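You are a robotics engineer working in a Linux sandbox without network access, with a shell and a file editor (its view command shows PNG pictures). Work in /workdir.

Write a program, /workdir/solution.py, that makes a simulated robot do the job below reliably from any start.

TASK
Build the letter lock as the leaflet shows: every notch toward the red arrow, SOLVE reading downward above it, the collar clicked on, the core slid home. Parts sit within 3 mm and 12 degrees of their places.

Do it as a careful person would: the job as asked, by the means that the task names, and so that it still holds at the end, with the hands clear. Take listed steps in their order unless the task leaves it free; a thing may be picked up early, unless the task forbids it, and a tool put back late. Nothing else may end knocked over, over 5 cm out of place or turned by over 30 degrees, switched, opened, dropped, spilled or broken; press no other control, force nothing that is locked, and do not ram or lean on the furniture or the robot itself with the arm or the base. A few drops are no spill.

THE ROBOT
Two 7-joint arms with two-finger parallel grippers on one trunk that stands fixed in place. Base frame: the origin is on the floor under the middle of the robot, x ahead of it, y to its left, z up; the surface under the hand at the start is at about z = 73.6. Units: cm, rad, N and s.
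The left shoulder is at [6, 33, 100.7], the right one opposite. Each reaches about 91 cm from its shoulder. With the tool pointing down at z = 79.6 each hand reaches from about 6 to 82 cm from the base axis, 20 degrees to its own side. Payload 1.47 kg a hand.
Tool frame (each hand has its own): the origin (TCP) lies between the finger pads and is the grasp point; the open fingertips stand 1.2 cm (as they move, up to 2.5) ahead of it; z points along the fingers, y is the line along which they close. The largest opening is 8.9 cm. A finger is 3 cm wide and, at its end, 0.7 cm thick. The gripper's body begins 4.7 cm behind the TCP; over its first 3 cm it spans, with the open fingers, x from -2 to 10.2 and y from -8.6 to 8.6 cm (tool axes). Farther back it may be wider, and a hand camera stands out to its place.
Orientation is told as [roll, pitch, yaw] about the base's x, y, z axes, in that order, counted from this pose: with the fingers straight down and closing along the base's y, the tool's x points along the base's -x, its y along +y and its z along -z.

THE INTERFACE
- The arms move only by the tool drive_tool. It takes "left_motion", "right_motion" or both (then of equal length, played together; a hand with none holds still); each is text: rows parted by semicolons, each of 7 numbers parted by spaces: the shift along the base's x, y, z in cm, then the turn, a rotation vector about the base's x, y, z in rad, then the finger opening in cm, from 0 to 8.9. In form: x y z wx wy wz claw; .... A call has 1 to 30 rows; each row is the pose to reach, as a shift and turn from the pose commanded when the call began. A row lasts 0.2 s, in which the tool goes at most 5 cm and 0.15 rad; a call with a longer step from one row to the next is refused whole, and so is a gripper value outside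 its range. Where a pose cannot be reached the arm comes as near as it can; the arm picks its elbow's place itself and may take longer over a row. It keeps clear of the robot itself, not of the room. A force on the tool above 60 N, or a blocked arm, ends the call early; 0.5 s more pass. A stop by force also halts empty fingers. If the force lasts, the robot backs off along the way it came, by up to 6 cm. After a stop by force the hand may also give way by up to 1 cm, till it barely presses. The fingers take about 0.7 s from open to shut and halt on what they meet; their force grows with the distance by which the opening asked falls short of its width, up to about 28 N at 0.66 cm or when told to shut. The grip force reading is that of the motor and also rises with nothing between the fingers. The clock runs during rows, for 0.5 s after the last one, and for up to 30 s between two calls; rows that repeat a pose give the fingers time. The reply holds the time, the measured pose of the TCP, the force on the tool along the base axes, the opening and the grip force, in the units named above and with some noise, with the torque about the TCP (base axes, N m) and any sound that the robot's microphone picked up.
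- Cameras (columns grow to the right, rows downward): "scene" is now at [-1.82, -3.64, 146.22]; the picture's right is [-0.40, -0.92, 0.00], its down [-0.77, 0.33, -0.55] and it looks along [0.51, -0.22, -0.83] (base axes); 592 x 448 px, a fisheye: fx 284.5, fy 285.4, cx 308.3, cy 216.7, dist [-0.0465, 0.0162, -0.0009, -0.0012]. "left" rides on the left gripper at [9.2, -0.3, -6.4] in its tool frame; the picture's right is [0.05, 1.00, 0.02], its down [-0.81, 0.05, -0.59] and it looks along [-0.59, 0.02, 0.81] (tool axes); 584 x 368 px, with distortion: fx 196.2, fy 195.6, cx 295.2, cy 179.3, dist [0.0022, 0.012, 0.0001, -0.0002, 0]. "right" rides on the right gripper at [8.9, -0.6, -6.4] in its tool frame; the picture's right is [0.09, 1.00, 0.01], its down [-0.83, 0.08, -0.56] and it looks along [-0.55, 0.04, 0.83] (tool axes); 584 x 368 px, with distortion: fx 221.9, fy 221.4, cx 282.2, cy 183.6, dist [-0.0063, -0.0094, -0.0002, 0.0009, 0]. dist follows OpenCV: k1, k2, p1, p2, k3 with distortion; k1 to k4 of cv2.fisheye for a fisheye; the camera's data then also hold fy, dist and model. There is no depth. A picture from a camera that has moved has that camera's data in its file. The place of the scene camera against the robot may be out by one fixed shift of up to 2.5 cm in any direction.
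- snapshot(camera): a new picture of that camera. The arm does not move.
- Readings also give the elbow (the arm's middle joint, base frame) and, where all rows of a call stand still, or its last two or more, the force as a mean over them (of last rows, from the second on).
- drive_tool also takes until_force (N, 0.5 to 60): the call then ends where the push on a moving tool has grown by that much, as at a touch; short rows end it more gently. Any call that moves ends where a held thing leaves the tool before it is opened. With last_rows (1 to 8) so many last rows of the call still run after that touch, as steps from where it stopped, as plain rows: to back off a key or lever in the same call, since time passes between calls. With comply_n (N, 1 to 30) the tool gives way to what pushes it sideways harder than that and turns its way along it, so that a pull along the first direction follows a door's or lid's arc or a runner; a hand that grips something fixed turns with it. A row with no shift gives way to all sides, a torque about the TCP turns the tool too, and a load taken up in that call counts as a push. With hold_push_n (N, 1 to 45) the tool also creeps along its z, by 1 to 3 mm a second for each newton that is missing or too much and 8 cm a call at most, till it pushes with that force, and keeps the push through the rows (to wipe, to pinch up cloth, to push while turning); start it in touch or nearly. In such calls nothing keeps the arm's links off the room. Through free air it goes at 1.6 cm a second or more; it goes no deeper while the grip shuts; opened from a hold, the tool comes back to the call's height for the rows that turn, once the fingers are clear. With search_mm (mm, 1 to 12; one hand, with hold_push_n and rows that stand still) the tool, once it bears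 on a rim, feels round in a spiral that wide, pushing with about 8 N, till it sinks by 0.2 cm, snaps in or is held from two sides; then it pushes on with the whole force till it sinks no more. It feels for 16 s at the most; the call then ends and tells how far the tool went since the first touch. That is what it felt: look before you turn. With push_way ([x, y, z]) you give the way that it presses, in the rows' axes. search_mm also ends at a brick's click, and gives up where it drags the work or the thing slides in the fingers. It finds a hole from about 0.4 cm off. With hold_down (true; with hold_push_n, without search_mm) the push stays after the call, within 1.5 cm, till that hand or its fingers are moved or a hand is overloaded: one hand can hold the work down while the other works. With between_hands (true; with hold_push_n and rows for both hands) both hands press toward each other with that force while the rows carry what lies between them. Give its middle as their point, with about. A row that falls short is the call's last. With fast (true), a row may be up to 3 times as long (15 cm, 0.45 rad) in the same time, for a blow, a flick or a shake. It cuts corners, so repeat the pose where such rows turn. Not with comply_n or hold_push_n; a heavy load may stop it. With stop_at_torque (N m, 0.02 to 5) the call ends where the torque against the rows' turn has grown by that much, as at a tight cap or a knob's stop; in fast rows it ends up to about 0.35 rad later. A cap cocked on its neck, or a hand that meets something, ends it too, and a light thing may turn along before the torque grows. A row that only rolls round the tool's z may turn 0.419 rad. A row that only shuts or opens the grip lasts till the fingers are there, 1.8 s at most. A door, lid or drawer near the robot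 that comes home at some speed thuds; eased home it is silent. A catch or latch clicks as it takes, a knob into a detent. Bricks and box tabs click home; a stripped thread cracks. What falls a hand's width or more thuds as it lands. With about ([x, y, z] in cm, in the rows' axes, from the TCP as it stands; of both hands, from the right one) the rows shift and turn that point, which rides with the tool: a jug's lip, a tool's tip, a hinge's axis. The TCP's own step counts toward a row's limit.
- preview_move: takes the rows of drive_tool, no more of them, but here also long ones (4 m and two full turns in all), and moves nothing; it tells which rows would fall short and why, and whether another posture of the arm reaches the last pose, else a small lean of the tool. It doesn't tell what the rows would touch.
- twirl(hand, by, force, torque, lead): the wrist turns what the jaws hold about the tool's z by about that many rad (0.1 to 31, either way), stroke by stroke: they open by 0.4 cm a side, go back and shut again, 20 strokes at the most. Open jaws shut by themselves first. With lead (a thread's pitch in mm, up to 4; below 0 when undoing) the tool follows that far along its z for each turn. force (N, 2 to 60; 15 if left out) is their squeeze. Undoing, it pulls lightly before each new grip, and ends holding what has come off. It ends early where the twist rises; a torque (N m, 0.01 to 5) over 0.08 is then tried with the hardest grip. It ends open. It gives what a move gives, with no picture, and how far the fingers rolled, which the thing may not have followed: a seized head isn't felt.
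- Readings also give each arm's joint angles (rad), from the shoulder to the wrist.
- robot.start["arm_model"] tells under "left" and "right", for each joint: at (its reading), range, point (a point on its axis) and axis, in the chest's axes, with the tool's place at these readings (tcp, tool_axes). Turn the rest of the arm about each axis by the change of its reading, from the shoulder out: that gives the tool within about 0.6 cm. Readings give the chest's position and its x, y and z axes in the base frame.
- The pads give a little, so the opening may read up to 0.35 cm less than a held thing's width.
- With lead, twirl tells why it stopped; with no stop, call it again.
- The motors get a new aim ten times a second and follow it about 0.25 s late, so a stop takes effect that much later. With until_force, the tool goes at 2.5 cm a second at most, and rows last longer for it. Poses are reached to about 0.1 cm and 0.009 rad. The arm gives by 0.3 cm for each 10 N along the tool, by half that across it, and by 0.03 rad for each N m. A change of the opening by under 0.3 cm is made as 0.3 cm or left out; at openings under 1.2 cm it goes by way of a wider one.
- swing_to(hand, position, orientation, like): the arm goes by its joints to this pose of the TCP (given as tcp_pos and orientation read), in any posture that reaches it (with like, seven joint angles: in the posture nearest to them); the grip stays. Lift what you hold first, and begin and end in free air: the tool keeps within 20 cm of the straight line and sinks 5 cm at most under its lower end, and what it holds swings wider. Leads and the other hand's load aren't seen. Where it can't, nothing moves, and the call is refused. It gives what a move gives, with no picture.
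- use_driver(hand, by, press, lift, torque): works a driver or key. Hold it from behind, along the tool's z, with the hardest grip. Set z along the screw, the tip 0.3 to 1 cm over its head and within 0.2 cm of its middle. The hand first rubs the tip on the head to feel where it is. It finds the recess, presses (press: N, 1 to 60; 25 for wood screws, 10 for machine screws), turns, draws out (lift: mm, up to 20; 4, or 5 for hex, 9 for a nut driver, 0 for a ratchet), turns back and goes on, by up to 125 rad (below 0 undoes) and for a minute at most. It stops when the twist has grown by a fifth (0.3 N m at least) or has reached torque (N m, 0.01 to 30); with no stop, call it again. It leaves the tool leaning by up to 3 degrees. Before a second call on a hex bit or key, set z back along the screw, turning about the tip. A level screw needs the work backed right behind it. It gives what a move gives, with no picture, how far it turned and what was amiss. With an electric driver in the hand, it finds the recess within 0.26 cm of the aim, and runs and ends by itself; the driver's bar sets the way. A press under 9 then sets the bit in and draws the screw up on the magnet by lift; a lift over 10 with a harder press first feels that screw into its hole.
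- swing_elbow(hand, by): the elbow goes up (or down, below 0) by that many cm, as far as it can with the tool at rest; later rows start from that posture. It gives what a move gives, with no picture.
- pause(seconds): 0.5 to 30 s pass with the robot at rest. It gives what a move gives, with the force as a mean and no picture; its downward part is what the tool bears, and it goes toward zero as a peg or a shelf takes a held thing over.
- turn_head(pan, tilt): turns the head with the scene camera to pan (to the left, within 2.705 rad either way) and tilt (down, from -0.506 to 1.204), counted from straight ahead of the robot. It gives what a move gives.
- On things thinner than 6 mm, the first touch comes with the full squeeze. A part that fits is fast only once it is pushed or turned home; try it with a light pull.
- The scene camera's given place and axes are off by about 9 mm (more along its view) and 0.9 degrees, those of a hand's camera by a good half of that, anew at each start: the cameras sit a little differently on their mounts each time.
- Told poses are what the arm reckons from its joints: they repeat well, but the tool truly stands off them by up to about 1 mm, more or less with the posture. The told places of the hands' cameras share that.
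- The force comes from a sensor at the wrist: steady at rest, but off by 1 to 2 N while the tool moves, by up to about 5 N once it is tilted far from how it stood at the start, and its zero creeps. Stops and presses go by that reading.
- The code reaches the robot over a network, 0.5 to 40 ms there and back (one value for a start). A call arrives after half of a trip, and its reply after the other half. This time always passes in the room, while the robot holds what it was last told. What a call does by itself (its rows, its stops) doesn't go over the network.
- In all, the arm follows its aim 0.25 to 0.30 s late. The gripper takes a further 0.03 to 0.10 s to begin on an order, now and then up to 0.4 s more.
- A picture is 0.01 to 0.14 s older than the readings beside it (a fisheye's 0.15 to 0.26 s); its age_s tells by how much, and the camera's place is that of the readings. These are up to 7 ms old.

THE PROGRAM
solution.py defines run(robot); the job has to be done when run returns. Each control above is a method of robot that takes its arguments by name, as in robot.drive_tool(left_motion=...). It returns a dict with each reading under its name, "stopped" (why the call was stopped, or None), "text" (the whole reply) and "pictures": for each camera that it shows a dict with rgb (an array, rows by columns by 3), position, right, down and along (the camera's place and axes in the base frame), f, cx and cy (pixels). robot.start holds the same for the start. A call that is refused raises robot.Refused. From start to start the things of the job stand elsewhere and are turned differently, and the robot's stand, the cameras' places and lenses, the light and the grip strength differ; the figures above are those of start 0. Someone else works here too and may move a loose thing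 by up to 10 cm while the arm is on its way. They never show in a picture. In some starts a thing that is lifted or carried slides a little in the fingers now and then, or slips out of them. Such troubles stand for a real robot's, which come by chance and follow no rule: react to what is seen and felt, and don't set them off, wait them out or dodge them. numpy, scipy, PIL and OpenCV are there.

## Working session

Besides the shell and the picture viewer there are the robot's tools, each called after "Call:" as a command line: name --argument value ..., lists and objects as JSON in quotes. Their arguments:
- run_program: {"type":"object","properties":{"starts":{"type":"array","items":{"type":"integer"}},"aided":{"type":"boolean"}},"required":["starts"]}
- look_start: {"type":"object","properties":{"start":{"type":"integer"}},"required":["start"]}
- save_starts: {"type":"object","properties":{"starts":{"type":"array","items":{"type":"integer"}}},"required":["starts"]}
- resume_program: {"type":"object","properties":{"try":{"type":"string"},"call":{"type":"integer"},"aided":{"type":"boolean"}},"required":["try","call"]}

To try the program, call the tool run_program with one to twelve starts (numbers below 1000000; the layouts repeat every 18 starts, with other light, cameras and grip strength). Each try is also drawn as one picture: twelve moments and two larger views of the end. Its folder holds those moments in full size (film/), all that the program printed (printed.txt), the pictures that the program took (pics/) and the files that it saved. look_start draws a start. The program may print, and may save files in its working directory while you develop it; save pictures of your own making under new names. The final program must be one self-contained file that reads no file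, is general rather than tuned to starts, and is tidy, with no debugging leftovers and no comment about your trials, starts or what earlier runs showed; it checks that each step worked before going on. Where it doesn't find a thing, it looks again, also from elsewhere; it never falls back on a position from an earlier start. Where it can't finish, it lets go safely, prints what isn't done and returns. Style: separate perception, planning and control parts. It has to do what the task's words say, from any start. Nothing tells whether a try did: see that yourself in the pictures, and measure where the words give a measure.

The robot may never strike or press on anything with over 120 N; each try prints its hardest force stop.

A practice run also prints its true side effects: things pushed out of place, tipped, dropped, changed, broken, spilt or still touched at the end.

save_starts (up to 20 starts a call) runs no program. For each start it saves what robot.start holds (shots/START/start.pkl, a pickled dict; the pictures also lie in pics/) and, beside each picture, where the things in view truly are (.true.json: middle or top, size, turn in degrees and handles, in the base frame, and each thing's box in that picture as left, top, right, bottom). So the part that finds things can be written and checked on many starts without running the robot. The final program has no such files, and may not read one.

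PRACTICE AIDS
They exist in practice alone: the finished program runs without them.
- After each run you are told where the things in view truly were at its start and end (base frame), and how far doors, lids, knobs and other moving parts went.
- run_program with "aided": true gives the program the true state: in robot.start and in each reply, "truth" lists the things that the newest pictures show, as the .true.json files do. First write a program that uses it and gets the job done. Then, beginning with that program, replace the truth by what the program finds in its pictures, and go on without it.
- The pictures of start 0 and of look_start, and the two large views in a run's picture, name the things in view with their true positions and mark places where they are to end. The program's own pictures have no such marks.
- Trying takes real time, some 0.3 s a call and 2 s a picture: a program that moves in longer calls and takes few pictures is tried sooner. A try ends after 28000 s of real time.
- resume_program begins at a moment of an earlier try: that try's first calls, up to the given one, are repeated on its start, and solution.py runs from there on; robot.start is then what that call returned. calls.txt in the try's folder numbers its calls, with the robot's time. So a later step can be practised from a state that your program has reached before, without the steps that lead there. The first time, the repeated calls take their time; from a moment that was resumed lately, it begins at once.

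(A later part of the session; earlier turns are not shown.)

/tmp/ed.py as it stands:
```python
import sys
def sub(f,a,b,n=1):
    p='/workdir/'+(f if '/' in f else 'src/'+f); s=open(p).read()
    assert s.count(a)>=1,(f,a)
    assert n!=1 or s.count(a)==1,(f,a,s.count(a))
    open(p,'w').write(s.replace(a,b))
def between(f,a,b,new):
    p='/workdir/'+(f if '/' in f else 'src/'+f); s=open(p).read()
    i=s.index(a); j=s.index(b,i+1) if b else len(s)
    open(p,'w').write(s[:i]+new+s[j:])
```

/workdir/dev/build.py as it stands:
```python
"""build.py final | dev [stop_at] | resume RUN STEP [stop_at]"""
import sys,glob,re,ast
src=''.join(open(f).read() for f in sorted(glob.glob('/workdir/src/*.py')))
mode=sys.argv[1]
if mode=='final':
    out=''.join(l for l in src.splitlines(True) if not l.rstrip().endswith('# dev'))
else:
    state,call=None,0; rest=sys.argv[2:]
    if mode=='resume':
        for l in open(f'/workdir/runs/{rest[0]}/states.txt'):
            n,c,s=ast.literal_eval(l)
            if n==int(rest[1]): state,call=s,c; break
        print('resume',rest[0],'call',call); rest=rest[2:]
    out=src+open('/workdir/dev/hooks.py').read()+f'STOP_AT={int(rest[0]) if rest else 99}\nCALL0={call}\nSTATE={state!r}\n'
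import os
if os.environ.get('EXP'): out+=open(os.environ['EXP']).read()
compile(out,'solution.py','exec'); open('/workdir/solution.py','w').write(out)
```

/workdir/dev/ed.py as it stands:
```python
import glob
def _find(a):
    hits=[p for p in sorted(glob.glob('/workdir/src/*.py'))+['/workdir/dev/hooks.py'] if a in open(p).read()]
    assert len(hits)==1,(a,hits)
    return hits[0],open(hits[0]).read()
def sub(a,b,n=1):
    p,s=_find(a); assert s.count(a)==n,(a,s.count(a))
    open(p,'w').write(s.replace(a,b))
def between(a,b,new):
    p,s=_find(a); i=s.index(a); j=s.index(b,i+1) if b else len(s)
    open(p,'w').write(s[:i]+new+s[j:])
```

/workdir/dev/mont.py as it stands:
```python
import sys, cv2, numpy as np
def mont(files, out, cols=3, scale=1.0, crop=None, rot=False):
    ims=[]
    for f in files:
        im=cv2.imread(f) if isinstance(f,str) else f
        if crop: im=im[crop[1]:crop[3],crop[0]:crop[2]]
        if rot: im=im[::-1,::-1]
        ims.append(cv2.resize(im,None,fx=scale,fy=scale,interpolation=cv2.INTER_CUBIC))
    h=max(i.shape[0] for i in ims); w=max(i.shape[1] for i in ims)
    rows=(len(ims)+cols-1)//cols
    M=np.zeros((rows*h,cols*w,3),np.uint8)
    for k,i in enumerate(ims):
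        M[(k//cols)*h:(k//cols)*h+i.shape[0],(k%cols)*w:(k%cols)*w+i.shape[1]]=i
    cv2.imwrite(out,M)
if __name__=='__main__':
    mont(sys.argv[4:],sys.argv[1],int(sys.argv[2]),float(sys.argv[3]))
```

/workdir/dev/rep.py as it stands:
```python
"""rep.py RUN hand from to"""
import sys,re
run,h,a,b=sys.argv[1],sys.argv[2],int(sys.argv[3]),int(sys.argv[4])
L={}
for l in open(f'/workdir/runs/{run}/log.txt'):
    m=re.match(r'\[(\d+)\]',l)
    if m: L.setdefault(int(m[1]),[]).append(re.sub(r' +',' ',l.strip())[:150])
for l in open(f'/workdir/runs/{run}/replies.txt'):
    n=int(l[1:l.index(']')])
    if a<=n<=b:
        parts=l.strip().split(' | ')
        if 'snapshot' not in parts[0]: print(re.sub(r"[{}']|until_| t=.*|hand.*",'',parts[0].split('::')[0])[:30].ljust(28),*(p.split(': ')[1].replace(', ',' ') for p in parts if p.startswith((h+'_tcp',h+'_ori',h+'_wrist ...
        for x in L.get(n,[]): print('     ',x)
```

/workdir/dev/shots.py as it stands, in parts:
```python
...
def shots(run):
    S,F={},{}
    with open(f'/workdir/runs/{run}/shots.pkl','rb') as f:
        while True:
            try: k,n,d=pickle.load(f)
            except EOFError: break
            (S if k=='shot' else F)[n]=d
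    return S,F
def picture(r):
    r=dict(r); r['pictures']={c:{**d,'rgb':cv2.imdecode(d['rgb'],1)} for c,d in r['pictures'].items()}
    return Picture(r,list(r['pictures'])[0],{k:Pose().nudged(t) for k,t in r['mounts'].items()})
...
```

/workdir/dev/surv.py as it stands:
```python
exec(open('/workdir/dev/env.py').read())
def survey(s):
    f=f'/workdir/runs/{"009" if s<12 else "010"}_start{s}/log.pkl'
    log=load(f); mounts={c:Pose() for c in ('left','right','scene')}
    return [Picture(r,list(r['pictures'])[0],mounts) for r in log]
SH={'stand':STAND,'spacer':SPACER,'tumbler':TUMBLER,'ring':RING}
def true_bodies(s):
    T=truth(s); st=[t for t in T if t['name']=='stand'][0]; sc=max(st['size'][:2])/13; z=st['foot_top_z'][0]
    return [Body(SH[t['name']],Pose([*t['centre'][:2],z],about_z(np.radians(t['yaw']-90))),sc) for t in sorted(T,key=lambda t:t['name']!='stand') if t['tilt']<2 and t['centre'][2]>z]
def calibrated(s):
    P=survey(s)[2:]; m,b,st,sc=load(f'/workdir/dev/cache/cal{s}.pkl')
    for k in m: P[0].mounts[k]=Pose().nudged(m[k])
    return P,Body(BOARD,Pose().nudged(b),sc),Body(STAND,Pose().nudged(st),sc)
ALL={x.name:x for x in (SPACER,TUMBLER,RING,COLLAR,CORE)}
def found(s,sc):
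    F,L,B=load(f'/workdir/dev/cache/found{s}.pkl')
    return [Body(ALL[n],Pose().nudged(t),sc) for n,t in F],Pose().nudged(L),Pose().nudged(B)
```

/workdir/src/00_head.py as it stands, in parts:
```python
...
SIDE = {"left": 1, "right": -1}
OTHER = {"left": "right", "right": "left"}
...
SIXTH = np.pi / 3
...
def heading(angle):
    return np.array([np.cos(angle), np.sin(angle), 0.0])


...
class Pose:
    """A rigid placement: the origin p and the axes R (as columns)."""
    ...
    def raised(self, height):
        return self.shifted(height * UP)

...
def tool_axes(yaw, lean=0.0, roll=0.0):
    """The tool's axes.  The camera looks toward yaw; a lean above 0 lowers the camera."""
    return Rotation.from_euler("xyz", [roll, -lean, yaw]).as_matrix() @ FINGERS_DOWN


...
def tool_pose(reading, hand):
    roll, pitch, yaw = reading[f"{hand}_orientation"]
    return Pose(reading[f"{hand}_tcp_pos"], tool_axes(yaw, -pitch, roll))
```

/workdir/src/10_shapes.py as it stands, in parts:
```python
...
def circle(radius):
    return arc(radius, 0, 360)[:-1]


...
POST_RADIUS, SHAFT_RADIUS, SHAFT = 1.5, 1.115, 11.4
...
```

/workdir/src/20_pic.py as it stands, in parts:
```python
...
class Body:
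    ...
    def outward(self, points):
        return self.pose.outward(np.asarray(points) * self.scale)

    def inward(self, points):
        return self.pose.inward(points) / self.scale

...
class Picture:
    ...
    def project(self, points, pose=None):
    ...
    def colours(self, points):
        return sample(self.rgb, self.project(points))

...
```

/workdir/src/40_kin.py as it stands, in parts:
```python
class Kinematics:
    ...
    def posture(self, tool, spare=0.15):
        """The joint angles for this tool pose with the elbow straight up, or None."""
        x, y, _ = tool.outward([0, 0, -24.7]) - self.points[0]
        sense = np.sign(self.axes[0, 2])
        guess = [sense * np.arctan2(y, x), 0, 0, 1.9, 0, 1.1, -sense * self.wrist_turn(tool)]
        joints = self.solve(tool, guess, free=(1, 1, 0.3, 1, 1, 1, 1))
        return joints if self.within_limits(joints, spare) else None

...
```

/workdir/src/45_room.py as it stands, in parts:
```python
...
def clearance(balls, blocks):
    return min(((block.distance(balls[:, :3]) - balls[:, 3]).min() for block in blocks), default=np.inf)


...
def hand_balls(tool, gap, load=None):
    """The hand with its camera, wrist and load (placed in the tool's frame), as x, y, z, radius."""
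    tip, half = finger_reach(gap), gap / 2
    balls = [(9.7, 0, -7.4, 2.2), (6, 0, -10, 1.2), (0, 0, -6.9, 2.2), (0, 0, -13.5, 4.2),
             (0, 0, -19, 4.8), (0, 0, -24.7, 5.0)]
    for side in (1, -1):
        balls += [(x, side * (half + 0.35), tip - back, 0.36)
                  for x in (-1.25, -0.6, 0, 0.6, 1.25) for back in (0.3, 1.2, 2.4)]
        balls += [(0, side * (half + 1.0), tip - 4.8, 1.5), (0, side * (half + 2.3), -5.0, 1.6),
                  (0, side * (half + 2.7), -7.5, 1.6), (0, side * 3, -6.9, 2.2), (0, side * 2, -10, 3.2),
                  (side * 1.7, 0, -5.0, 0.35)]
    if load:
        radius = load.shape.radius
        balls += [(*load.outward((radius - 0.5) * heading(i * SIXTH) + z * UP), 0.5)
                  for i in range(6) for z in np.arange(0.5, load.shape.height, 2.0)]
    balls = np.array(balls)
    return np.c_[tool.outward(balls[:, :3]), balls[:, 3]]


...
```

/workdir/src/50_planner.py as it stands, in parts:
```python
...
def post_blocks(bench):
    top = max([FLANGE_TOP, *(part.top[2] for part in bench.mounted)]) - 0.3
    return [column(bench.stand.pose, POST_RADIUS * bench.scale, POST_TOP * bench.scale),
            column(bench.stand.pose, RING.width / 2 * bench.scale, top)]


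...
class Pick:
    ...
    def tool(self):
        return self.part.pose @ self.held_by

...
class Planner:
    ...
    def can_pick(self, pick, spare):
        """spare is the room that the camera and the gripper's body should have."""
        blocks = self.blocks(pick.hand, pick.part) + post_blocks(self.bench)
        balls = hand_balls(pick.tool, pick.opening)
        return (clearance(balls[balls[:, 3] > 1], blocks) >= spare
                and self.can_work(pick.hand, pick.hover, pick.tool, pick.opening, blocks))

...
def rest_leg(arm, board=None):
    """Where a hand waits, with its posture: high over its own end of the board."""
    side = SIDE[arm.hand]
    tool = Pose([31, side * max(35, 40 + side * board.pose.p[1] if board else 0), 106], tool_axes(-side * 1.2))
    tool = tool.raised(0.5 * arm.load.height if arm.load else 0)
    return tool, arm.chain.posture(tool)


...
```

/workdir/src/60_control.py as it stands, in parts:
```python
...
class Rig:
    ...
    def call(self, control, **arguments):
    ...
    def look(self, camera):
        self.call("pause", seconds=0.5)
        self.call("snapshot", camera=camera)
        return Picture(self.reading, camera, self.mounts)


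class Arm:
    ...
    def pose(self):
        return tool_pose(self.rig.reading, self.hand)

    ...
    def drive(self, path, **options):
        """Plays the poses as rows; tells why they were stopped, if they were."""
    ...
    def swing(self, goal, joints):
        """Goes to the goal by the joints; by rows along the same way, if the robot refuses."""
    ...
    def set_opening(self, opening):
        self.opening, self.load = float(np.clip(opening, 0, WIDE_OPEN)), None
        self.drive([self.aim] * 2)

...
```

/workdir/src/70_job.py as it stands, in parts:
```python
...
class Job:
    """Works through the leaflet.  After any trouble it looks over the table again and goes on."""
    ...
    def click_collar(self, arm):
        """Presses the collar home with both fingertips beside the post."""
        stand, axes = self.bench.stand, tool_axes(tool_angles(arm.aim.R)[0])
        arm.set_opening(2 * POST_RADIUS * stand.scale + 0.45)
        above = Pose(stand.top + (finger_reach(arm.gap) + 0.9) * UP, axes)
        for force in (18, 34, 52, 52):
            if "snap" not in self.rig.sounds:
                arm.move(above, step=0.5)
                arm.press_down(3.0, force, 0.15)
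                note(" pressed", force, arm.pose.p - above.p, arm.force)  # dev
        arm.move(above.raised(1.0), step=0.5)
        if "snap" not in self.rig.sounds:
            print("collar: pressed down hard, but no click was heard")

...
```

```bash
cd /workdir && grep -E "tumbler [0-9] (left|right)" runs/019_start21/log.txt runs/019_start22/log.txt; grep -E "^\[292\]" runs/019_start21/replies.txt | cut -c1-1500; grep -E "^\[295\]" runs/019_start22/replies.txt | cut -c1-1200; cat dev/shots.py; python3 dev/shots.py 019_start21 290w && cp /tmp/a.png /tmp/b.png && python3 dev/shots.py 019_start22 293w && python3 dev/mont.py /tmp/c.png 2 0.7 /tmp/b.png /tmp/a.png
```

```text
runs/019_start21/log.txt:[71] tumbler 1 left tumbler [39.256 35.025 75.726] tilt 0.000 grip [ 0.524 -0.   ] 1.300
runs/019_start21/log.txt:[155] tumbler 2 left tumbler [31.708 33.906 75.726] tilt 0.000 grip [ 0.524 -0.   ] 1.300
runs/019_start21/log.txt:[235] tumbler 3 left tumbler [59.896 25.182 75.171] tilt 0.315 grip [ 0.524 -0.   ] 1.300
runs/019_start21/log.txt:[285] tumbler 3 right tumbler [39.453 17.949 75.746] tilt 0.000 grip [-2.618 -0.   ] 1.300
runs/019_start21/log.txt:[336] tumbler 3 left tumbler [67.23  25.77  74.425] tilt 0.001 grip [-0.524 -0.   ] 1.300
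runs/019_start21/log.txt:[417] tumbler 4 right tumbler [25.086 18.234 75.387] tilt 0.411 grip [-2.618  0.25 ] 1.300
runs/019_start21/log.txt:[495] tumbler 5 left tumbler [39.457 17.926 75.729] tilt 0.000 grip [2.618 0.25 ] 1.300
runs/019_start22/log.txt:[71] tumbler 1 left tumbler [53.397 31.796 75.408] tilt 0.000 grip [ 2.618 -0.   ] 1.300
runs/019_start22/log.txt:[125] tumbler 1 left tumbler [57.213 21.959 75.417] tilt 0.000 grip [-2.618 -0.   ] 1.300
runs/019_start22/log.txt:[204] tumbler 2 left tumbler [49.522 27.494 75.42 ] tilt 0.001 grip [ 2.618 -0.   ] 1.300
runs/019_start22/log.txt:[287] tumbler 3 left tumbler [42.888 39.898 74.09 ] tilt 0.000 grip [-2.618 -0.   ] 1.300
runs/019_start22/log.txt:[339] tumbler 3 left tumbler [33.364 38.866 74.984] tilt 0.382 grip [ 2.618 -0.   ] 1.300
runs/019_start22/log.txt:[420] tumbler 4 left tumbler [42.892 39.92  74.07 ] tilt 0.001 grip [-2.618 -0.   ] 1.300
runs/019_start22/log.txt:[498] tumbler 5 left tumbler [32.52  24.318 75.393] tilt 0.000 grip [ 2.618 -0.   ] 1.300
[292] drive_tool {'until_force': 4.0} t=494 :: time_s: 448.1 | left_tcp_pos: [30.99, 35.89, 106.02] | left_orientation: [0.003, -0.002, -1.202] | left_wrist_force: [0.1, 0.3, -0.7] | left_wrist_torque: [-0.06, -0.01, 0.0] | left_finger_gap: 5.57 | left_gripper_force: 0.0 | left_joint angles: [-0.143, -0.792, 0.017, 2.424, 0.014, 1.506, 1.808] | left_elbow: [-11.01, 30.49, 125.0] | right_tcp_pos: [39.5, 18.0, 79.86] | right_orientation: [0.002, 0.0, -1.911] | right_wrist_force: [0.6, -0.5, -0.5] | right_wrist_torque: [0.09, 0.09, 0.0] | right_finger_gap: 5.57 | right_gripper_force: 0.0 | right_joint angles: [0.955, 0.663, 0.044, 1.604, -0.037, 0.874, -0.218] | right_elbow: [18.6, -14.79, 120.49] | right joints allow a turn about the tool's z of: [3.84, -3.316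] | chest position: [0.02, -0.02, 100.7] | chest axes: [[1.0, 0.0, 0.0], [0.0, 1.0, 0.0], [0.0, 0.0, 1.0]] | head pan, tilt: [-0.106, 0.984] | stopped in row 4 (right hand): the force on the tool changed by as much as was asked; the commanded pose now lies on the row's line, as far along as the tool got
[295] drive_tool {'until_force': 4.0} t=492 :: time_s: 461.9 | left_tcp_pos: [42.89, 39.94, 77.45] | left_orientation: [0.0, -0.003, -1.255] | left_wrist_force: [-0.3, 0.6, -0.2] | left_wrist_torque: [-0.03, -0.03, 0.0] | left_finger_gap: 5.64 | left_gripper_force: 0.2 | left_joint angles: [-0.187, 0.089, 0.0, 2.594, 0.009, 0.457, 1.693] | left_elbow: [13.68, 34.51, 129.38] | right_tcp_pos: [30.99, -42.88, 106.0] | right_orientation: [-0.002, 0.0, 1.204] | right_wrist_force: [-0.3, 0.1, 0.1] | right_wrist_torque: [-0.02, -0.04, 0.0] | right_finger_gap: 6.37 | right_gripper_force: 0.1 | right_joint angles: [-0.37, -0.728, -0.005, 2.391, -0.002, 1.478, 1.566] | right_elbow: [-8.6, -27.42, 126.1] | left joints allow a turn about the tool's z of: [4.712, -1.396] | chest position: [-0.02, 0.01, 100.69] | chest axes: [[1.0, 0.0, 0.0001], [0.0, 1.0, 0.0], [-0.0001, 0.0, 1.0]] | head pan, tilt: [-0.07, 0.983] | stopped in row 5 (left hand): the force on the tool changed by as much as was asked; the commanded pose now lies on the row's line, as far along as the tool got
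exec(open('/workdir/dev/env.py').read())
SHP={s.name:s for s in (STAND,BOARD,SPACER,TUMBLER,RING,COLLAR,CORE)}
def unpack(t): return Body(SHP[t[0]],Pose().nudged(np.array(t[1])),t[2])
def shots(run):
    S,F={},{}
    with open(f'/workdir/runs/{run}/shots.pkl','rb') as f:
        while True:
            try: k,n,d=pickle.load(f)
            except EOFError: break
            (S if k=='shot' else F)[n]=d
    return S,F
def picture(r):
    r=dict(r); r['pictures']={c:{**d,'rgb':cv2.imdecode(d['rgb'],1)} for c,d in r['pictures'].items()}
    return Picture(r,list(r['pictures'])[0],{k:Pose().nudged(t) for k,t in r['mounts'].items()})
if __name__=='__main__' and sys.argv[0].endswith('shots.py'):
    S,F=shots(sys.argv[1]); ims=[]; size=int(os.environ.get('SZ',450))
    for a in sys.argv[2:]:
        n=int(a.rstrip('fwn')); n=max(k for k in S if k<=n); p=picture(S[n]); B,A=([unpack(t) for t in x] for x in F.get(n,([],[])))
        if 'f' in a or not B: im=draw(p,[] if 'n' in a else B,size/368,around=A)
        else: im=draw(p,[] if 'n' in a else B,crop=replace(B[0],scale=B[0].scale*(2 if 'w' in a else 1.1)),around=A,size=size)
        cv2.putText(im,str(n),(4,20),0,0.7,(255,255,255),2); ims.append(im)
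    mont(ims,'/tmp/a.png',min(len(ims),1800//max(i.shape[1] for i in ims)))
```

```bash
cd /workdir && SZ=560 python3 dev/shots.py 019_start21 290f && cp /tmp/a.png /tmp/b.png && SZ=560 python3 dev/shots.py 019_start22 293f && python3 dev/mont.py /tmp/c.png 2 1 /tmp/b.png /tmp/a.png; awk -F'[][]' '$2>=420 && $2<=430' runs/019_start22/log.txt;  python3 dev/rep.py 019_start22 left 424 430
```

```text
[420]   stand [31.764 -1.957] [ 0.016 -0.018] -0.002 0.499
[420]   placed [ 0.059 -0.016  0.062  0.002 -0.005  0.001] 0.635 0.635
[420] tumbler 4 left tumbler [42.892 39.92  74.07 ] tilt 0.001 grip [-2.618 -0.   ] 1.300
[426]   seen [-0.006  0.039 -0.004 -0.001  0.001  0.003] 0.676
[429]   gap 0.036 force [ 0.  -0.1 -0.4] grip 20.300
[424] drive_tool force: 12.0 [42.88 39.95 80.97] [0.004 0.003 -1.259] [0.2 0.1 -0.3] 5.59
[425] pause seconds: 0.5     [42.88 39.92 80.97] [0.004 0.003 -1.259] [0.1 0.2 -0.3] 5.59
      [426] seen [-0.006 0.039 -0.004 -0.001 0.001 0.003] 0.676
[427] drive_tool             [42.83 39.93 78.66] [0.004 0.003 -1.259] [-0.1 -0.1 -0.2] 5.59
[428] drive_tool force: 4.0  [42.86 39.97 76.46] [0.0 -0.004 -1.259] [0.1 0.4 -0.3] 5.59
[429] drive_tool             [42.85 39.88 76.45] [0.0 -0.004 -1.259] [0.0 -0.1 -0.4] 4.37
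      [429] gap 0.036 force [ 0. -0.1 -0.4] grip 20.300
[430] drive_tool             [42.85 39.89 76.45] [0.0 -0.004 -1.259] [0.1 -0.1 -0.4] 4.37
```

View /tmp/c.png

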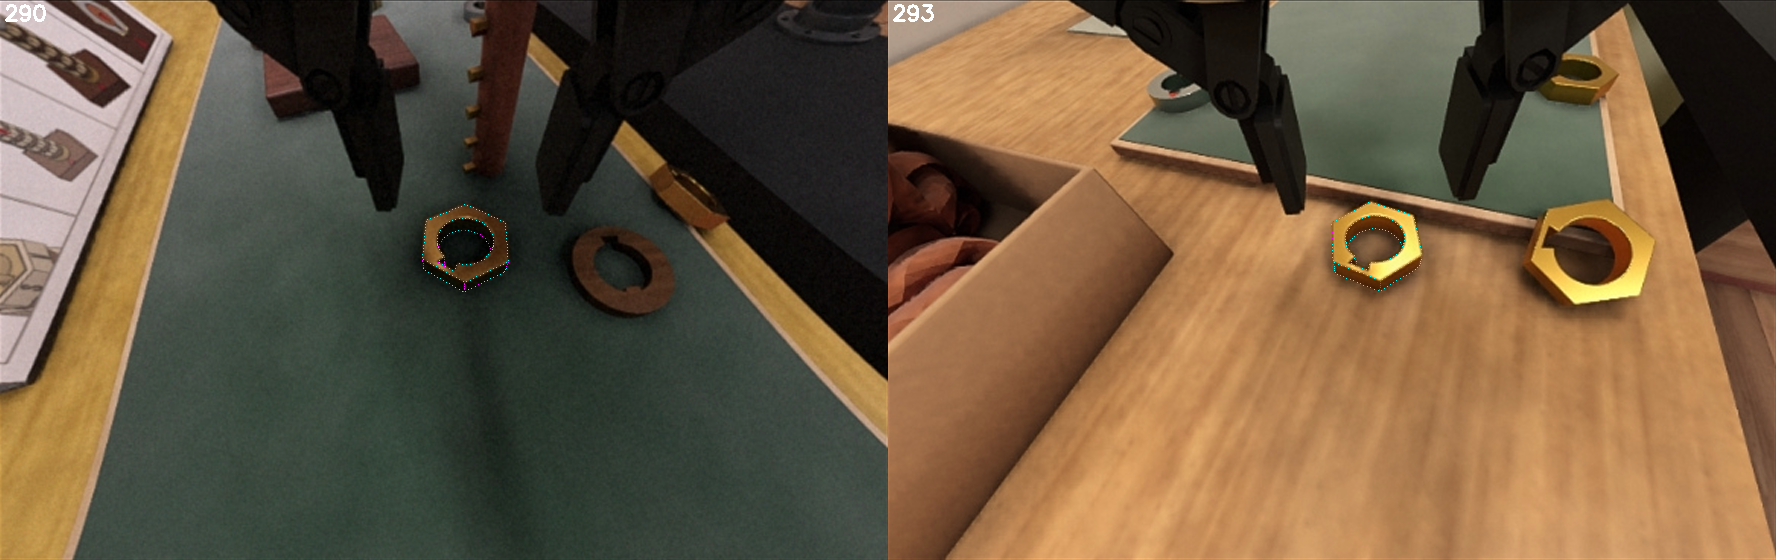

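```bash
cd /workdir && python3 - <<'E'
import ast,numpy as np
for l in open('runs/019_start21/states.txt'):
    n,c,s=ast.literal_eval(l)
    print(n,c,[np.round(x[1],3).tolist() for x in s['loose'] if x[0]=='core'])
E
cat > /tmp/exp.py <<'E'
def _run(robot):
    job=Job(robot); arm=job.arms['right']; arm.opening=5.57
    for i in range(8):
        arm.drive([arm.aim.raised(-0.15)]); r=job.rig.call('pause',seconds=0.5)
        print(arm.pose.p, r['right_wrist_force'], r['right_wrist_torque'])
        if r['right_wrist_force'][2]>10: break
    job.rig.look('scene'); job.rig.look('left'); job.rig.look('right')
E
EXP=/tmp/exp.py python3 dev/build.py dev
```

```text
0 46 [[35.842, 12.049, 75.726, 0.0, 0.0, 0.14]]
1 71 [[35.842, 12.049, 75.726, 0.0, 0.0, 0.14]]
2 98 [[35.842, 12.049, 75.726, 0.0, 0.0, 0.14]]
3 129 [[35.842, 12.049, 75.726, 0.0, 0.0, 0.14]]
4 155 [[35.842, 12.049, 75.726, 0.0, 0.0, 0.14]]
5 182 [[35.842, 12.049, 75.726, 0.0, 0.0, 0.14]]
6 208 [[35.842, 12.049, 75.726, 0.0, 0.0, 0.14]]
7 235 [[35.842, 12.049, 75.726, 0.0, 0.0, 0.14]]
7 285 [[35.823, 12.041, 75.736, 0.0, 0.0, 0.138]]
7 336 [[35.869, 12.048, 75.736, 0.001, -0.001, 0.138]]
8 361 [[35.869, 12.048, 75.736, 0.001, -0.001, 0.138]]
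9 390 [[35.869, 12.048, 75.736, 0.001, -0.001, 0.138]]
10 417 [[35.869, 12.048, 75.736, 0.001, -0.001, 0.138]]
11 444 [[35.869, 12.048, 75.736, 0.001, -0.001, 0.138]]
12 469 [[35.869, 12.048, 75.736, 0.001, -0.001, 0.138]]
13 495 [[35.869, 12.048, 75.736, 0.001, -0.001, 0.138]]
14 522 [[35.869, 12.048, 75.736, 0.001, -0.001, 0.138]]
15 547 [[35.869, 12.048, 75.736, 0.001, -0.001, 0.138]]
16 630 [[35.819, 12.069, 75.732, 0.002, 0.0, 0.129]]
16 630 [[35.819, 12.069, 75.732, 0.002, 0.0, 0.129]]
17 657 []
```

Call:
resume_program --try "019_start21" --call 291

```text
start 21: the program ran to its end; ended at 464 s after 22 calls; force stops 0; side effects: lock key is still touched; picture: runs/020_start21/film.png
truly, at the start (base frame, cm): lock stand middle [43.9, -4.4, 82.6], turned -176.0 degrees; spacer ring middle [27.9, 9.2, 76.0], turned 176.0 degrees; brass tumbler middle [31.8, 33.9, 76.2], turned -157.0 degrees; letter ring middle [28.2, -22.9, 76.2], turned -77.0 degrees; spacer ring middle [32.3, 21.6, 76.0], turned -11.0 degrees; brass tumbler middle [24.9, 18.2, 75.9], turned 56.0 degrees; letter ring middle [53.6, -37.3, 76.2], turned 36.0 degrees; spacer ring middle [53.6, 17.8, 76.0], turned 84.0 degrees; brass tumbler middle [39.5, 17.9, 76.2], turned 130.0 degrees; letter ring middle [40.3, -20.1, 76.2], turned -72.0 degrees; spacer ring middle [28.9, 0.7, 76.0], turned 125.0 degrees; brass tumbler middle [60.1, 25.2, 75.6], turned -66.0 degrees; letter ring middle [42.3, -39.3, 76.2], turned 27.0 degrees; spacer ring middle [27.4, -38.3, 76.0], turned 15.0 degrees; brass tumbler middle [39.3, 35.0, 76.2], turned -144.0 degrees; letter ring middle [53.0, -24.2, 76.2], turned -133.0 degrees
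truly, at the end (base frame, cm): lock stand middle [44.0, -4.4, 82.6], turned -176.0 degrees; letter ring middle [28.2, -22.9, 76.2], turned -77.0 degrees; spacer ring middle [32.3, 21.6, 76.0], turned -11.0 degrees; brass tumbler middle [24.9, 18.2, 75.9], turned 56.0 degrees; letter ring middle [44.0, -4.4, 80.2], turned 124.0 degrees; spacer ring middle [44.0, -4.4, 83.0], turned -177.0 degrees; brass tumbler middle [39.5, 17.9, 76.2], turned 130.0 degrees; letter ring middle [40.3, -20.1, 76.2], turned -72.0 degrees; brass tumbler middle [67.2, 25.7, 74.9], turned -74.0 degrees; letter ring middle [44.0, -4.4, 82.0], turned -118.0 degrees; spacer ring middle [27.4, -38.3, 76.0], turned 15.0 degrees; letter ring middle [53.0, -24.2, 76.2], turned -133.0 degrees; toothed core middle [36.0, 12.1, 81.9], turned 98.0 degrees; lock collar middle [26.8, -11.6, 76.2], turned -176.0 degrees; letter lock board middle [41.6, -4.2, 76.4], turned -90.0 degrees; letter lock leaflet middle [72.7, -2.8, 87.6], turned -89.0 degrees
[39.48 17.9  80.21] [0.3, -0.3, -0.4] [0.06, 0.05, -0.01]
[39.51 17.89 80.1 ] [0.5, -0.4, -0.3] [0.06, 0.07, -0.01]
[39.5  17.93 79.9 ] [0.5, -0.1, -0.4] [0.02, 0.08, 0.0]
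[39.5  17.93 79.86] [0.7, -0.2, 1.7] [-0.05, 0.17, -0.01]
[39.52 17.95 79.85] [0.7, 0.0, 3.2] [-0.16, 0.21, 0.0]
[39.53 17.92 79.82] [0.8, -0.1, 5.9] [-0.25, 0.31, 0.0]
[39.51 17.99 79.8 ] [0.9, 0.0, 7.5] [-0.34, 0.36, -0.01]
[39.56 18.   79.79] [0.8, 0.1, 8.6] [-0.4, 0.4, 0.01]
real time 493 s, cpu 1 s
```

```bash
cd /workdir && ls runs/020_start21 runs/020_start21/film | head -40; cat > /tmp/v.py <<'E'
exec(open('/workdir/dev/shots.py').read())
S,F=shots('020_start21'); ims=[]
for n in sorted(S)[:2]:
    p=picture(S[n]); tool=tool_pose(S[n],'right'); c=p.project(tool.outward([0,0,-8])); r=55 if p.camera=='scene' else 110; z=800/(2*r); o=c-r
    im=cv2.warpAffine((255*(p.rgb[:,:,::-1]/255)**0.55).astype(np.uint8),np.array([[z,0,-o[0]*z],[0,z,-o[1]*z]]),(800,800),flags=cv2.INTER_CUBIC)
    for b in hand_balls(tool,5.57):
        if b[3]>1:
            q=(p.project(b[:3])-o)*z; rr=np.linalg.norm(p.project(b[:3]+b[3]*p.pose.R[:,0])-p.project(b[:3]))*z
            cv2.circle(im,tuple(np.int32(q)),int(rr),(0,255,255),1)
    ims.append(im)
mont(ims,'/tmp/a.png',2)
E
python3 /tmp/v.py
```

```text
runs/020_start21:
calls.txt
film
film.png
pics
printed.txt
replies.txt
shots.pkl
solution.py

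runs/020_start21/film:
00_0s.png
01_23s.png
02_48s.png
03_79s.png
04_105s.png
05_136s.png
06_170s.png
07_212s.png
08_266s.png
09_313s.png
10_395s.png
11_464s.png
```

View /tmp/a.png

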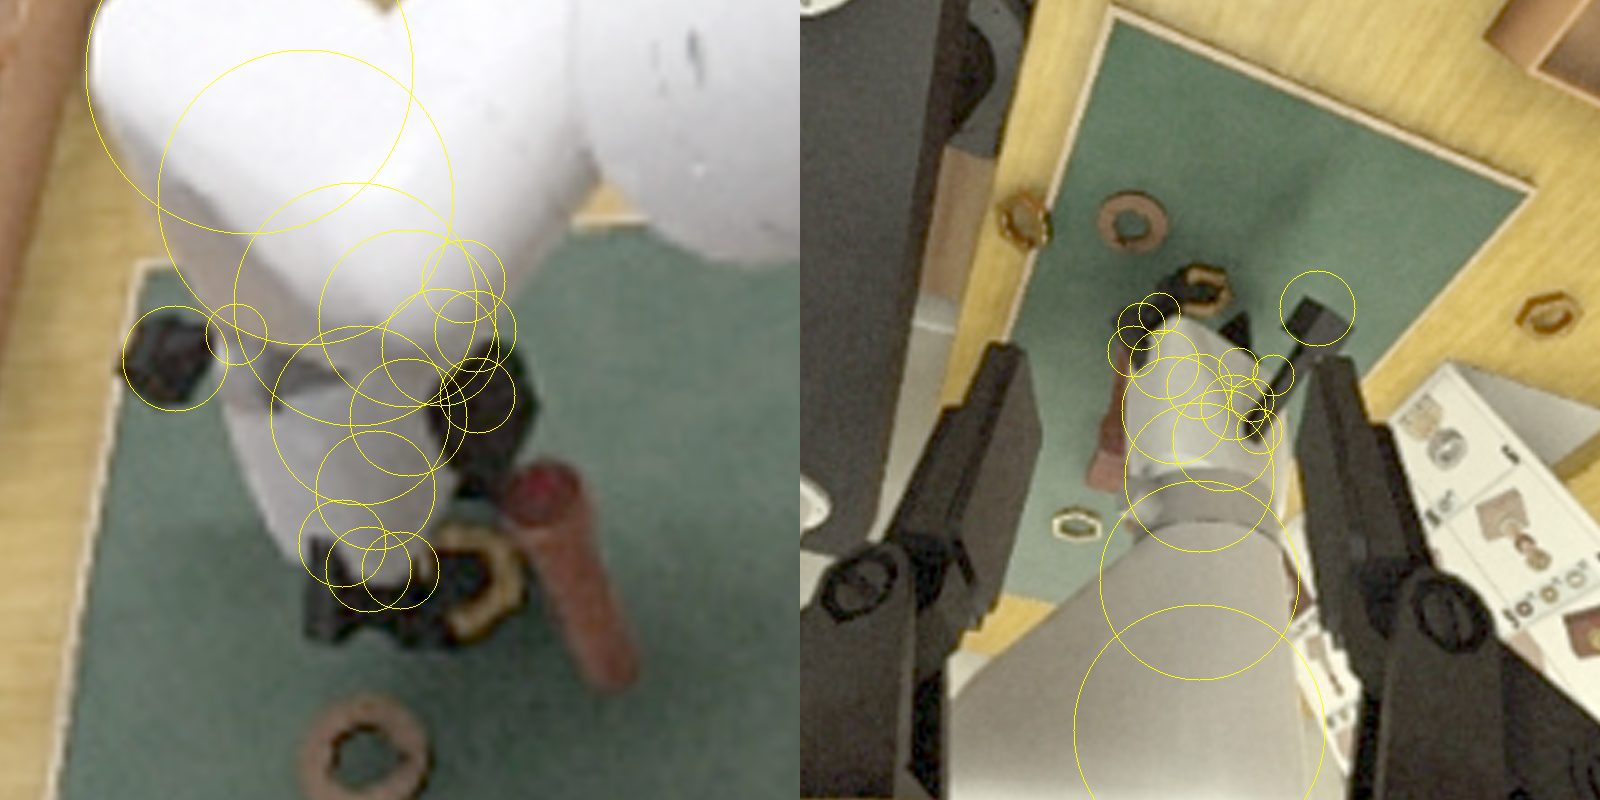

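```bash
cd /workdir; python3 dev/build.py dev
```

```text
(no output)
```

```bash
cd /workdir && cat > /tmp/exp.py <<'E'
def _run(robot):
    job=Job(robot)
    for a in job.arms.values(): a.swing(*rest_leg(a))
    for model,viewer in (('right','left'),('left','right')):
        m,v=job.arms[model],job.arms[viewer]; s=SIDE[viewer]
        t=Pose([42,s*8,108],tool_axes(-s*np.pi/2,0.75)); v.swing(t,v.chain.posture(t))
        for yaw in (np.pi-0.01,np.pi*0.75,np.pi/2):
            t=Pose([42,-s*10,96],tool_axes(-s*yaw)); m.swing(t,m.chain.posture(t)); job.rig.look(viewer)
        m.swing(*rest_leg(m)); v.swing(*rest_leg(v))
E
EXP=/tmp/exp.py python3 dev/build.py dev
```

```text
(no output)
```

Call:
run_program --starts '[21]' --aided true

```text
start 21: the program ran to its end; ended at 43 s after 26 calls; force stops 0; side effects: none; picture: runs/021_start21/film.png
truly, at the start (base frame, cm): lock stand middle [43.9, -4.4, 82.6], turned -176.0 degrees; spacer ring middle [27.9, 9.2, 76.0], turned 176.0 degrees; brass tumbler middle [31.8, 33.9, 76.2], turned -157.0 degrees; letter ring middle [28.2, -22.9, 76.2], turned -77.0 degrees; spacer ring middle [32.3, 21.6, 76.0], turned -11.0 degrees; brass tumbler middle [24.9, 18.2, 75.9], turned 56.0 degrees; letter ring middle [53.6, -37.3, 76.2], turned 36.0 degrees; spacer ring middle [53.6, 17.8, 76.0], turned 84.0 degrees; brass tumbler middle [39.5, 17.9, 76.2], turned 130.0 degrees; letter ring middle [40.3, -20.1, 76.2], turned -72.0 degrees; spacer ring middle [28.9, 0.7, 76.0], turned 125.0 degrees; brass tumbler middle [60.1, 25.2, 75.6], turned -66.0 degrees; letter ring middle [42.3, -39.3, 76.2], turned 27.0 degrees; spacer ring middle [27.4, -38.3, 76.0], turned 15.0 degrees; brass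 tumbler middle [39.3, 35.0, 76.2], turned -144.0 degrees; letter ring middle [53.0, -24.2, 76.2], turned -133.0 degrees
truly, at the end (base frame, cm): lock stand middle [43.9, -4.4, 82.6], turned -176.0 degrees; spacer ring middle [27.9, 9.2, 76.0], turned 176.0 degrees; brass tumbler middle [31.8, 33.9, 76.2], turned -157.0 degrees; letter ring middle [28.2, -22.9, 76.2], turned -77.0 degrees; spacer ring middle [32.3, 21.6, 76.0], turned -11.0 degrees; brass tumbler middle [24.9, 18.2, 75.9], turned 56.0 degrees; letter ring middle [53.6, -37.3, 76.2], turned 36.0 degrees; spacer ring middle [53.6, 17.8, 76.0], turned 84.0 degrees; brass tumbler middle [39.5, 17.9, 76.2], turned 130.0 degrees; letter ring middle [40.3, -20.1, 76.2], turned -72.0 degrees; spacer ring middle [28.9, 0.7, 76.0], turned 125.0 degrees; brass tumbler middle [60.1, 25.2, 75.6], turned -66.0 degrees; letter ring middle [42.3, -39.3, 76.2], turned 27.0 degrees; spacer ring middle [27.4, -38.3, 76.0], turned 15.0 degrees; brass tumbler middle [39.3, 35.0, 76.2], turned -144.0 degrees; letter ring middle [53.0, -24.2, 76.2], turned -133.0 degrees
real time 33 s, cpu 1 s
```

```bash
cd /workdir && python3 dev/build.py dev; cat > /tmp/v.py <<'E'
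exec(open('/workdir/dev/shots.py').read())
S,F=shots('021_start21'); ims=[]
for n in sorted(S):
    p=picture(S[n]); m=OTHER[p.camera]; tool=tool_pose(S[n],m)
    # rectify onto the plane through the tool axis facing the camera
    d=tool.inward(p.pose.p); a=np.arctan2(d[1],d[0])+np.pi/2; a=round(a/(np.pi/4))*np.pi/4
    u,w=np.meshgrid(np.arange(-13,13,0.05),np.arange(-26,4,0.05))
    pts=tool.outward(np.dstack([u*np.cos(a),u*np.sin(a),w]))
    im=np.ascontiguousarray((255*(np.clip(p.colours(pts),0,255)[:,:,::-1]/255)**0.6).astype(np.uint8))
    for b in hand_balls(Pose(),8.88):
        if b[3]>1: cv2.circle(im,(int((b[0]*np.cos(a)+b[1]*np.sin(a)+13)*20),int((b[2]+26)*20)),int(b[3]*20),(0,255,255),1)
    cv2.putText(im,f'{m} a={np.degrees(a):.0f}',(4,20),0,0.6,(0,0,255),2); ims.append(im)
mont(ims,'/tmp/a.png',3)
E
python3 /tmp/v.py
```

```text
(no output)
```

View /tmp/a.png

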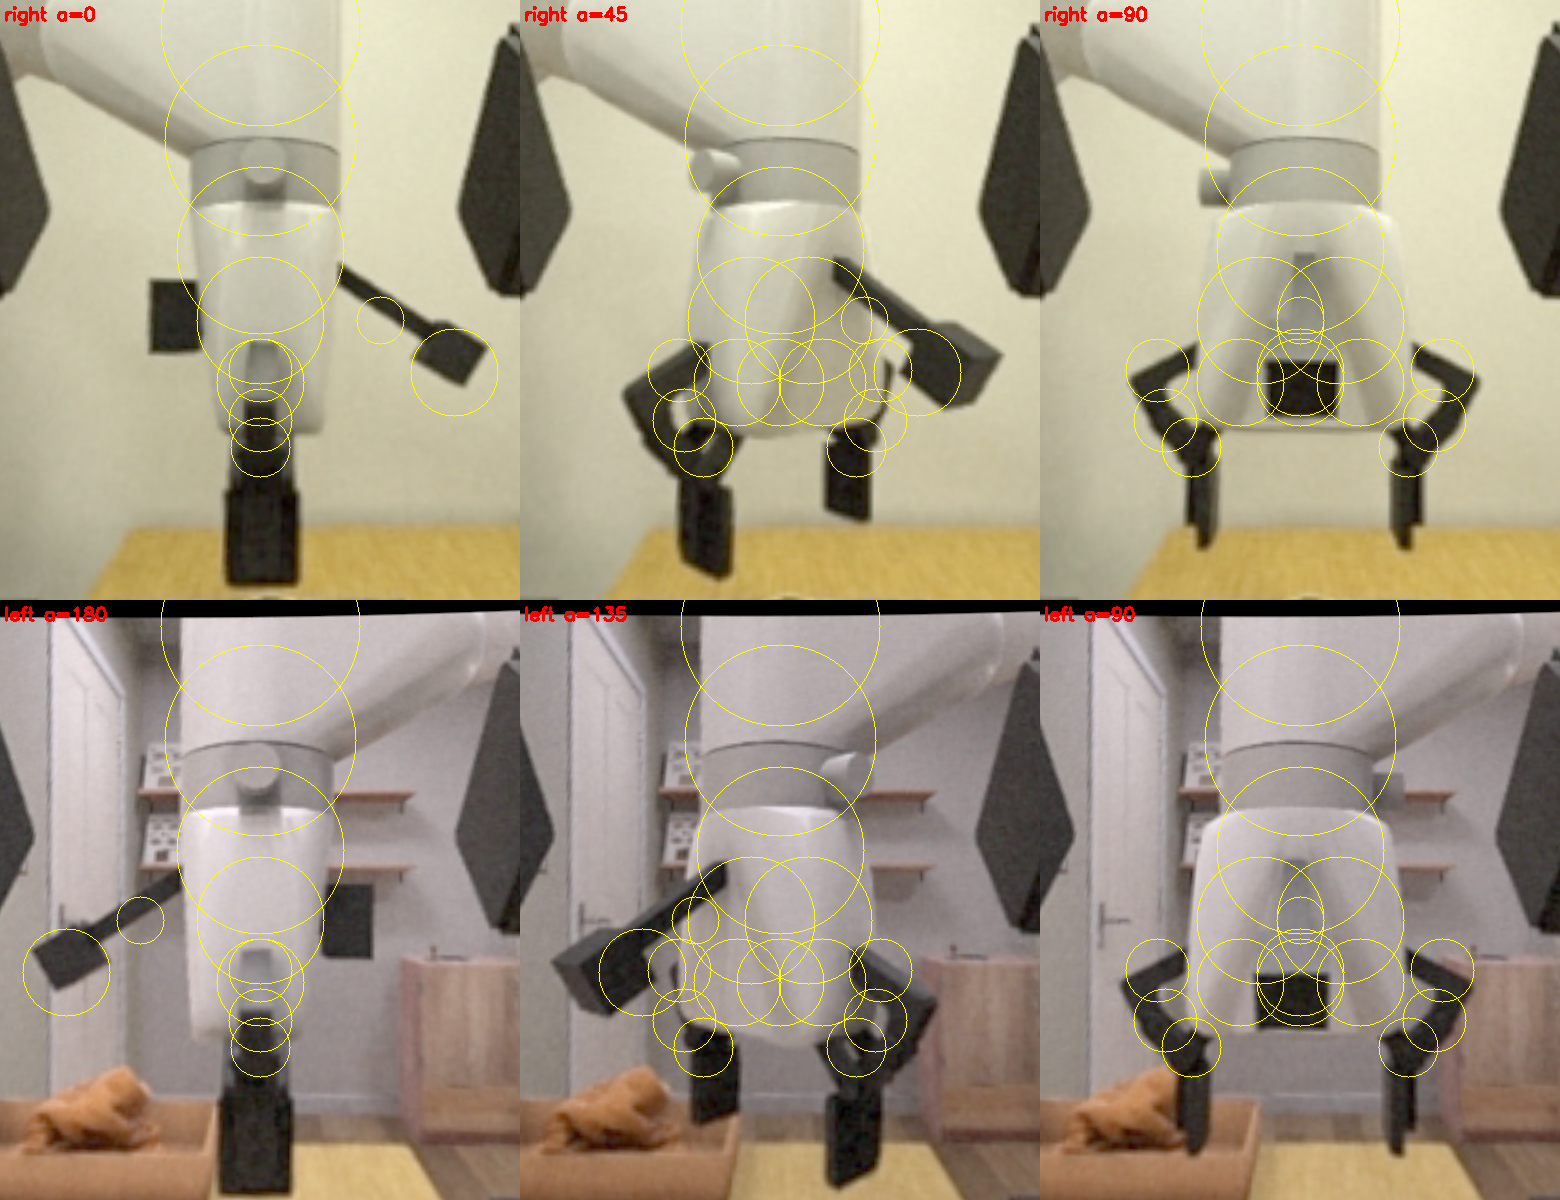

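```bash
cd /workdir && cat dev/plan_test.py dev/par.sh; python3 - <<'E'
exec(open('dev/ed.py').read())
sub("""    balls = [(9.7, 0, -7.4, 2.2), (6, 0, -10, 1.2), (0, 0, -6.9, 2.2), (0, 0, -13.5, 4.2),
             (0, 0, -19, 4.8), (0, 0, -24.7, 5.0)]""","""    balls = [(9.7, 0, -7.6, 2.2), (6, 0, -10.6, 1.3), (0, 0, -6.9, 2.2), (-4.3, 0, -11, 1.8),
             (0, 0, -13.5, 4.2), (0, 0, -19, 4.8), (0, 0, -24.7, 5.0)]""")
sub("""                  (side * 1.7, 0, -5.0, 0.35)]""","""                  (side * 1.7, 0, -5.0, 0.35), (-4.7, side * 0.6, -9.1, 1.3)]""")
sub('''        """spare is the room that the camera and the gripper's body should have."""
        blocks = self.blocks(pick.hand, pick.part) + post_blocks(self.bench)
        balls = hand_balls(pick.tool, pick.opening)
        return (clearance(balls[balls[:, 3] > 1], blocks) >= spare
''','''        """spare is the room that the gripper's body should have; the fingers need a quarter of it beside them."""
        blocks = self.blocks(pick.hand, pick.part) + post_blocks(self.bench)
        balls = hand_balls(pick.tool, pick.opening)
        swayed = np.vstack([balls + [*(spare / 4 * heading(i * SIXTH)), 0] for i in range(6)])
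        return (clearance(balls[balls[:, 3] > 1], blocks) >= spare and clearance(swayed, blocks) >= 0
''')
sub("arm.set_opening(2 * POST_RADIUS * stand.scale + 0.45)","arm.set_opening(2 * POST_RADIUS * stand.scale + 0.8)")
E
time bash dev/par.sh dev/plan_test.py 2>&1 | cut -c1-260
```

```text
exec(open('/workdir/dev/surv.py').read())
class FA:
    def __init__(s,start,h,b):
        s.hand=h; s.load=None; s.chain=Kinematics(start,h); s.aim,s.joints=rest_leg(s,b); s.pose=s.aim; s.gap=7
    def go(s,route):
        for g,q in route:
            s.joints=q if q is not None else s.chain.track(stroke(s.aim,g),s.joints)[-1]; s.pose=s.aim=g
def setup(s):
    P,b,st=calibrated(s); F,L,B=found(s,b.scale); T=truth(s)
    for i,x in enumerate(F):
        if x.shape is RING:
            t=min(T,key=lambda t:np.linalg.norm(t['centre']-x.pose.p)); F[i]=x.at(x.pose.spun(np.radians(t['yaw']-90)-x.pose.yaw))
    D=sorted([x for x in F if x.shape in(SPACER,COLLAR)],key=lambda x:greyness(x,P,b))
    for x in D: x.shape=COLLAR if x is D[-1] else SPACER
    if os.environ.get('FLIP'):
        for x in [D[-1],*[x for x in F if x.shape is RING][:2]]: x.upside_down=True
    bench=Bench(b,st,L,B,F); start=load(f'/workdir/shots/{s}/start.pkl'); arms={h:FA(start,h,b) for h in HANDS}
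    return bench,arms,Planner(arms,bench)
def simulate(bench,arms,pl):
    out=[]; st=bench.stand
    def go(a,goal):
        o=arms[OTHER[a.hand]]; r=rest_leg(o,bench.board)[0]
        if o.aim.distance_to(r)>4: o.go(pl.route(o.hand,r))
        a.go(pl.route(a.hand,goal))
    for step in leaflet_steps():
        for k in range(6):
            try:
                pk=pl.next_pick(step); a=arms[pk.hand]; o='%s%d'%(pk.hand[0],round(10*tool_angles(pk.held_by.R)[1]))+{1.3:'',1.0:"'",.6:'"'}[pk.spread]; a.gap=pk.opening
                go(a,pk.hover); a.go([(pk.tool,None),(pk.tool.raised(2),None)]); bench.loose.remove(pk.part); a.load=pk.part.at(pk.held_by.inverse()); a.gap=pk.part.width
                if pk.part.shape is step.shape and pl.can_mount(pk,step):
                    go(a,step.pose(st,ABOVE_POST)@pk.held_by); a.load=None; out.append(o); break
                sp=pl.stopover(pk,step); go(a,sp.tool.raised(HOVER)); a.load=None; bench.loose.append(sp.part if not sp.turns_over else Body(sp.part.shape,Pose([*(sp.part.pose.p-3*heading(tool_angles(sp.tool.R)[0]))[:2],bench.board.pose.p[2]],about_z(1.0)),bench.scale)); o+='FLIP%d'%(10*tool_angles(sp.tool.R)[0]) if sp.turns_over else ''; out.append(o+'(%s->%s)'%(pk.part.shape.name,sp.part.pose.p[:2].round()))
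            except Trouble as e:
                out.append('!!%s %s %s'%(step.name,e,[x.pose.p.round() for x in bench.lying(step.shape)]))
                for a in arms.values(): a.load=None
                if 'reached' in str(e): bench.loose.remove(bench.lying(step.shape)[0])
                break
        bench.mounted.append(step.part(st).at(st.pose.inverse()@step.pose(st,step.level)))
    return out
if sys.argv[0].endswith('plan_test.py'):
  for s in map(int,sys.argv[1:]):
    t0=time.time(); print(s,*simulate(*setup(s)),'%.0fs'%(time.time()-t0))
#!/bin/bash
export OMP_NUM_THREADS=1 OPENBLAS_NUM_THREADS=1
python3 $1 0 1 2 3 4 5 6 7 8 > /tmp/o1 2>&1 &
python3 $1 9 10 11 12 13 14 15 16 17 > /tmp/o2 2>&1
wait; cat /tmp/o1 /tmp/o2
0 r0 r0 r5 r0 r0 r5 r0 r0 r0 r0 l0 r0 l0 l-2 r0 r0 r0 10s
1 l0 l0 r5 l0 l0 r5 l0 l0 l0 l0 l0 r0 l2 l2 r0 r0 l0 11s
2 l0 l0 r5 r0 l0 r5 r0 l0 r0 l0 l0 r0 l5 l0 r0 l-5 r0 12s
3 r0 l0 r5 r0 l0 r5 l0 l0 r0 l0 r2 r0 r2 l2 l0 l0 r0 11s
4 l0 l0 r5 l0 l0 r5 l0 l0 r0 l0 l0 r0 r2 l5 r0 l0 l0 12s
5 r0 r0 r5 r0 r0 r5 r0 r0 r0 r0 r0 r0 r0 l-2 r-2 r0 r0 10s
6 l0 l0 r5 l0 l0 r5 l0 l0 r0 l0 r0 r0 l2 l2 r0 r0 l0 12s
7 r0 r0 r5 r0 r0 r5 r0 r0 r0 r0 r0 r0 l-2 r0 r0 r0 r0 10s
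8 r0 r0 r5 r2 l-3 r5 r0 r-4 r-3 l-2 r-5 r-2 l-2 l-5(tumbler->[44.  9.]) r0 r-2 r0 r0 14s
9 l0 l0 r5 l0 l0 r5 r0 l0 r0 l0 l0 r0 l-5 l0 r0 r0(core->[ 43. -18.]) r0 r0 13s
10 l0 l0 r5 l0 l0 r5 l0 l0 r0 l0 l0 r0 l0 l0 r0 r-2 l0 12s
11 l0 l0 r5 l0 l0 l5 l0 l0 r0 r0 l0 r0 r0 l2 r0 l0 l0 11s
12 r0 r0 r5 r0 r0 r5 r0 r0 r0 l0 l0 r0 l0 r0 r0 r0 r0 10s
13 l0 l0 l5 l0 l0 l5 l0 l0 r0 l0 l0 r-2 r0 l0 l0 l0 l0 11s
14 l0 l0 r5 l0 l0 r5 r0 r0 r0 l0 l0 r0 l-8 l-3 r0 l0 r0 12s
15 r0 r0 r5 l0 l0 r5 r0 l0 r0 l0 l0 r0 r0 l0 r0 r0 l-13(core->[45.  9.]) r0 13s
16 l0 l0 r5 r0 l0 r5 l0 l0 r0 l-2 l0 r0 l5 l-5 r0 l0 r0 13s
17 r0 l-3 r5 r0 l-3 r5 r0 l0 r0 r0 l-3 r0 l0 l0 r-2 r0 r0 12s
real	1m47.304s
user	3m28.601s
sys	0m0.375s
```

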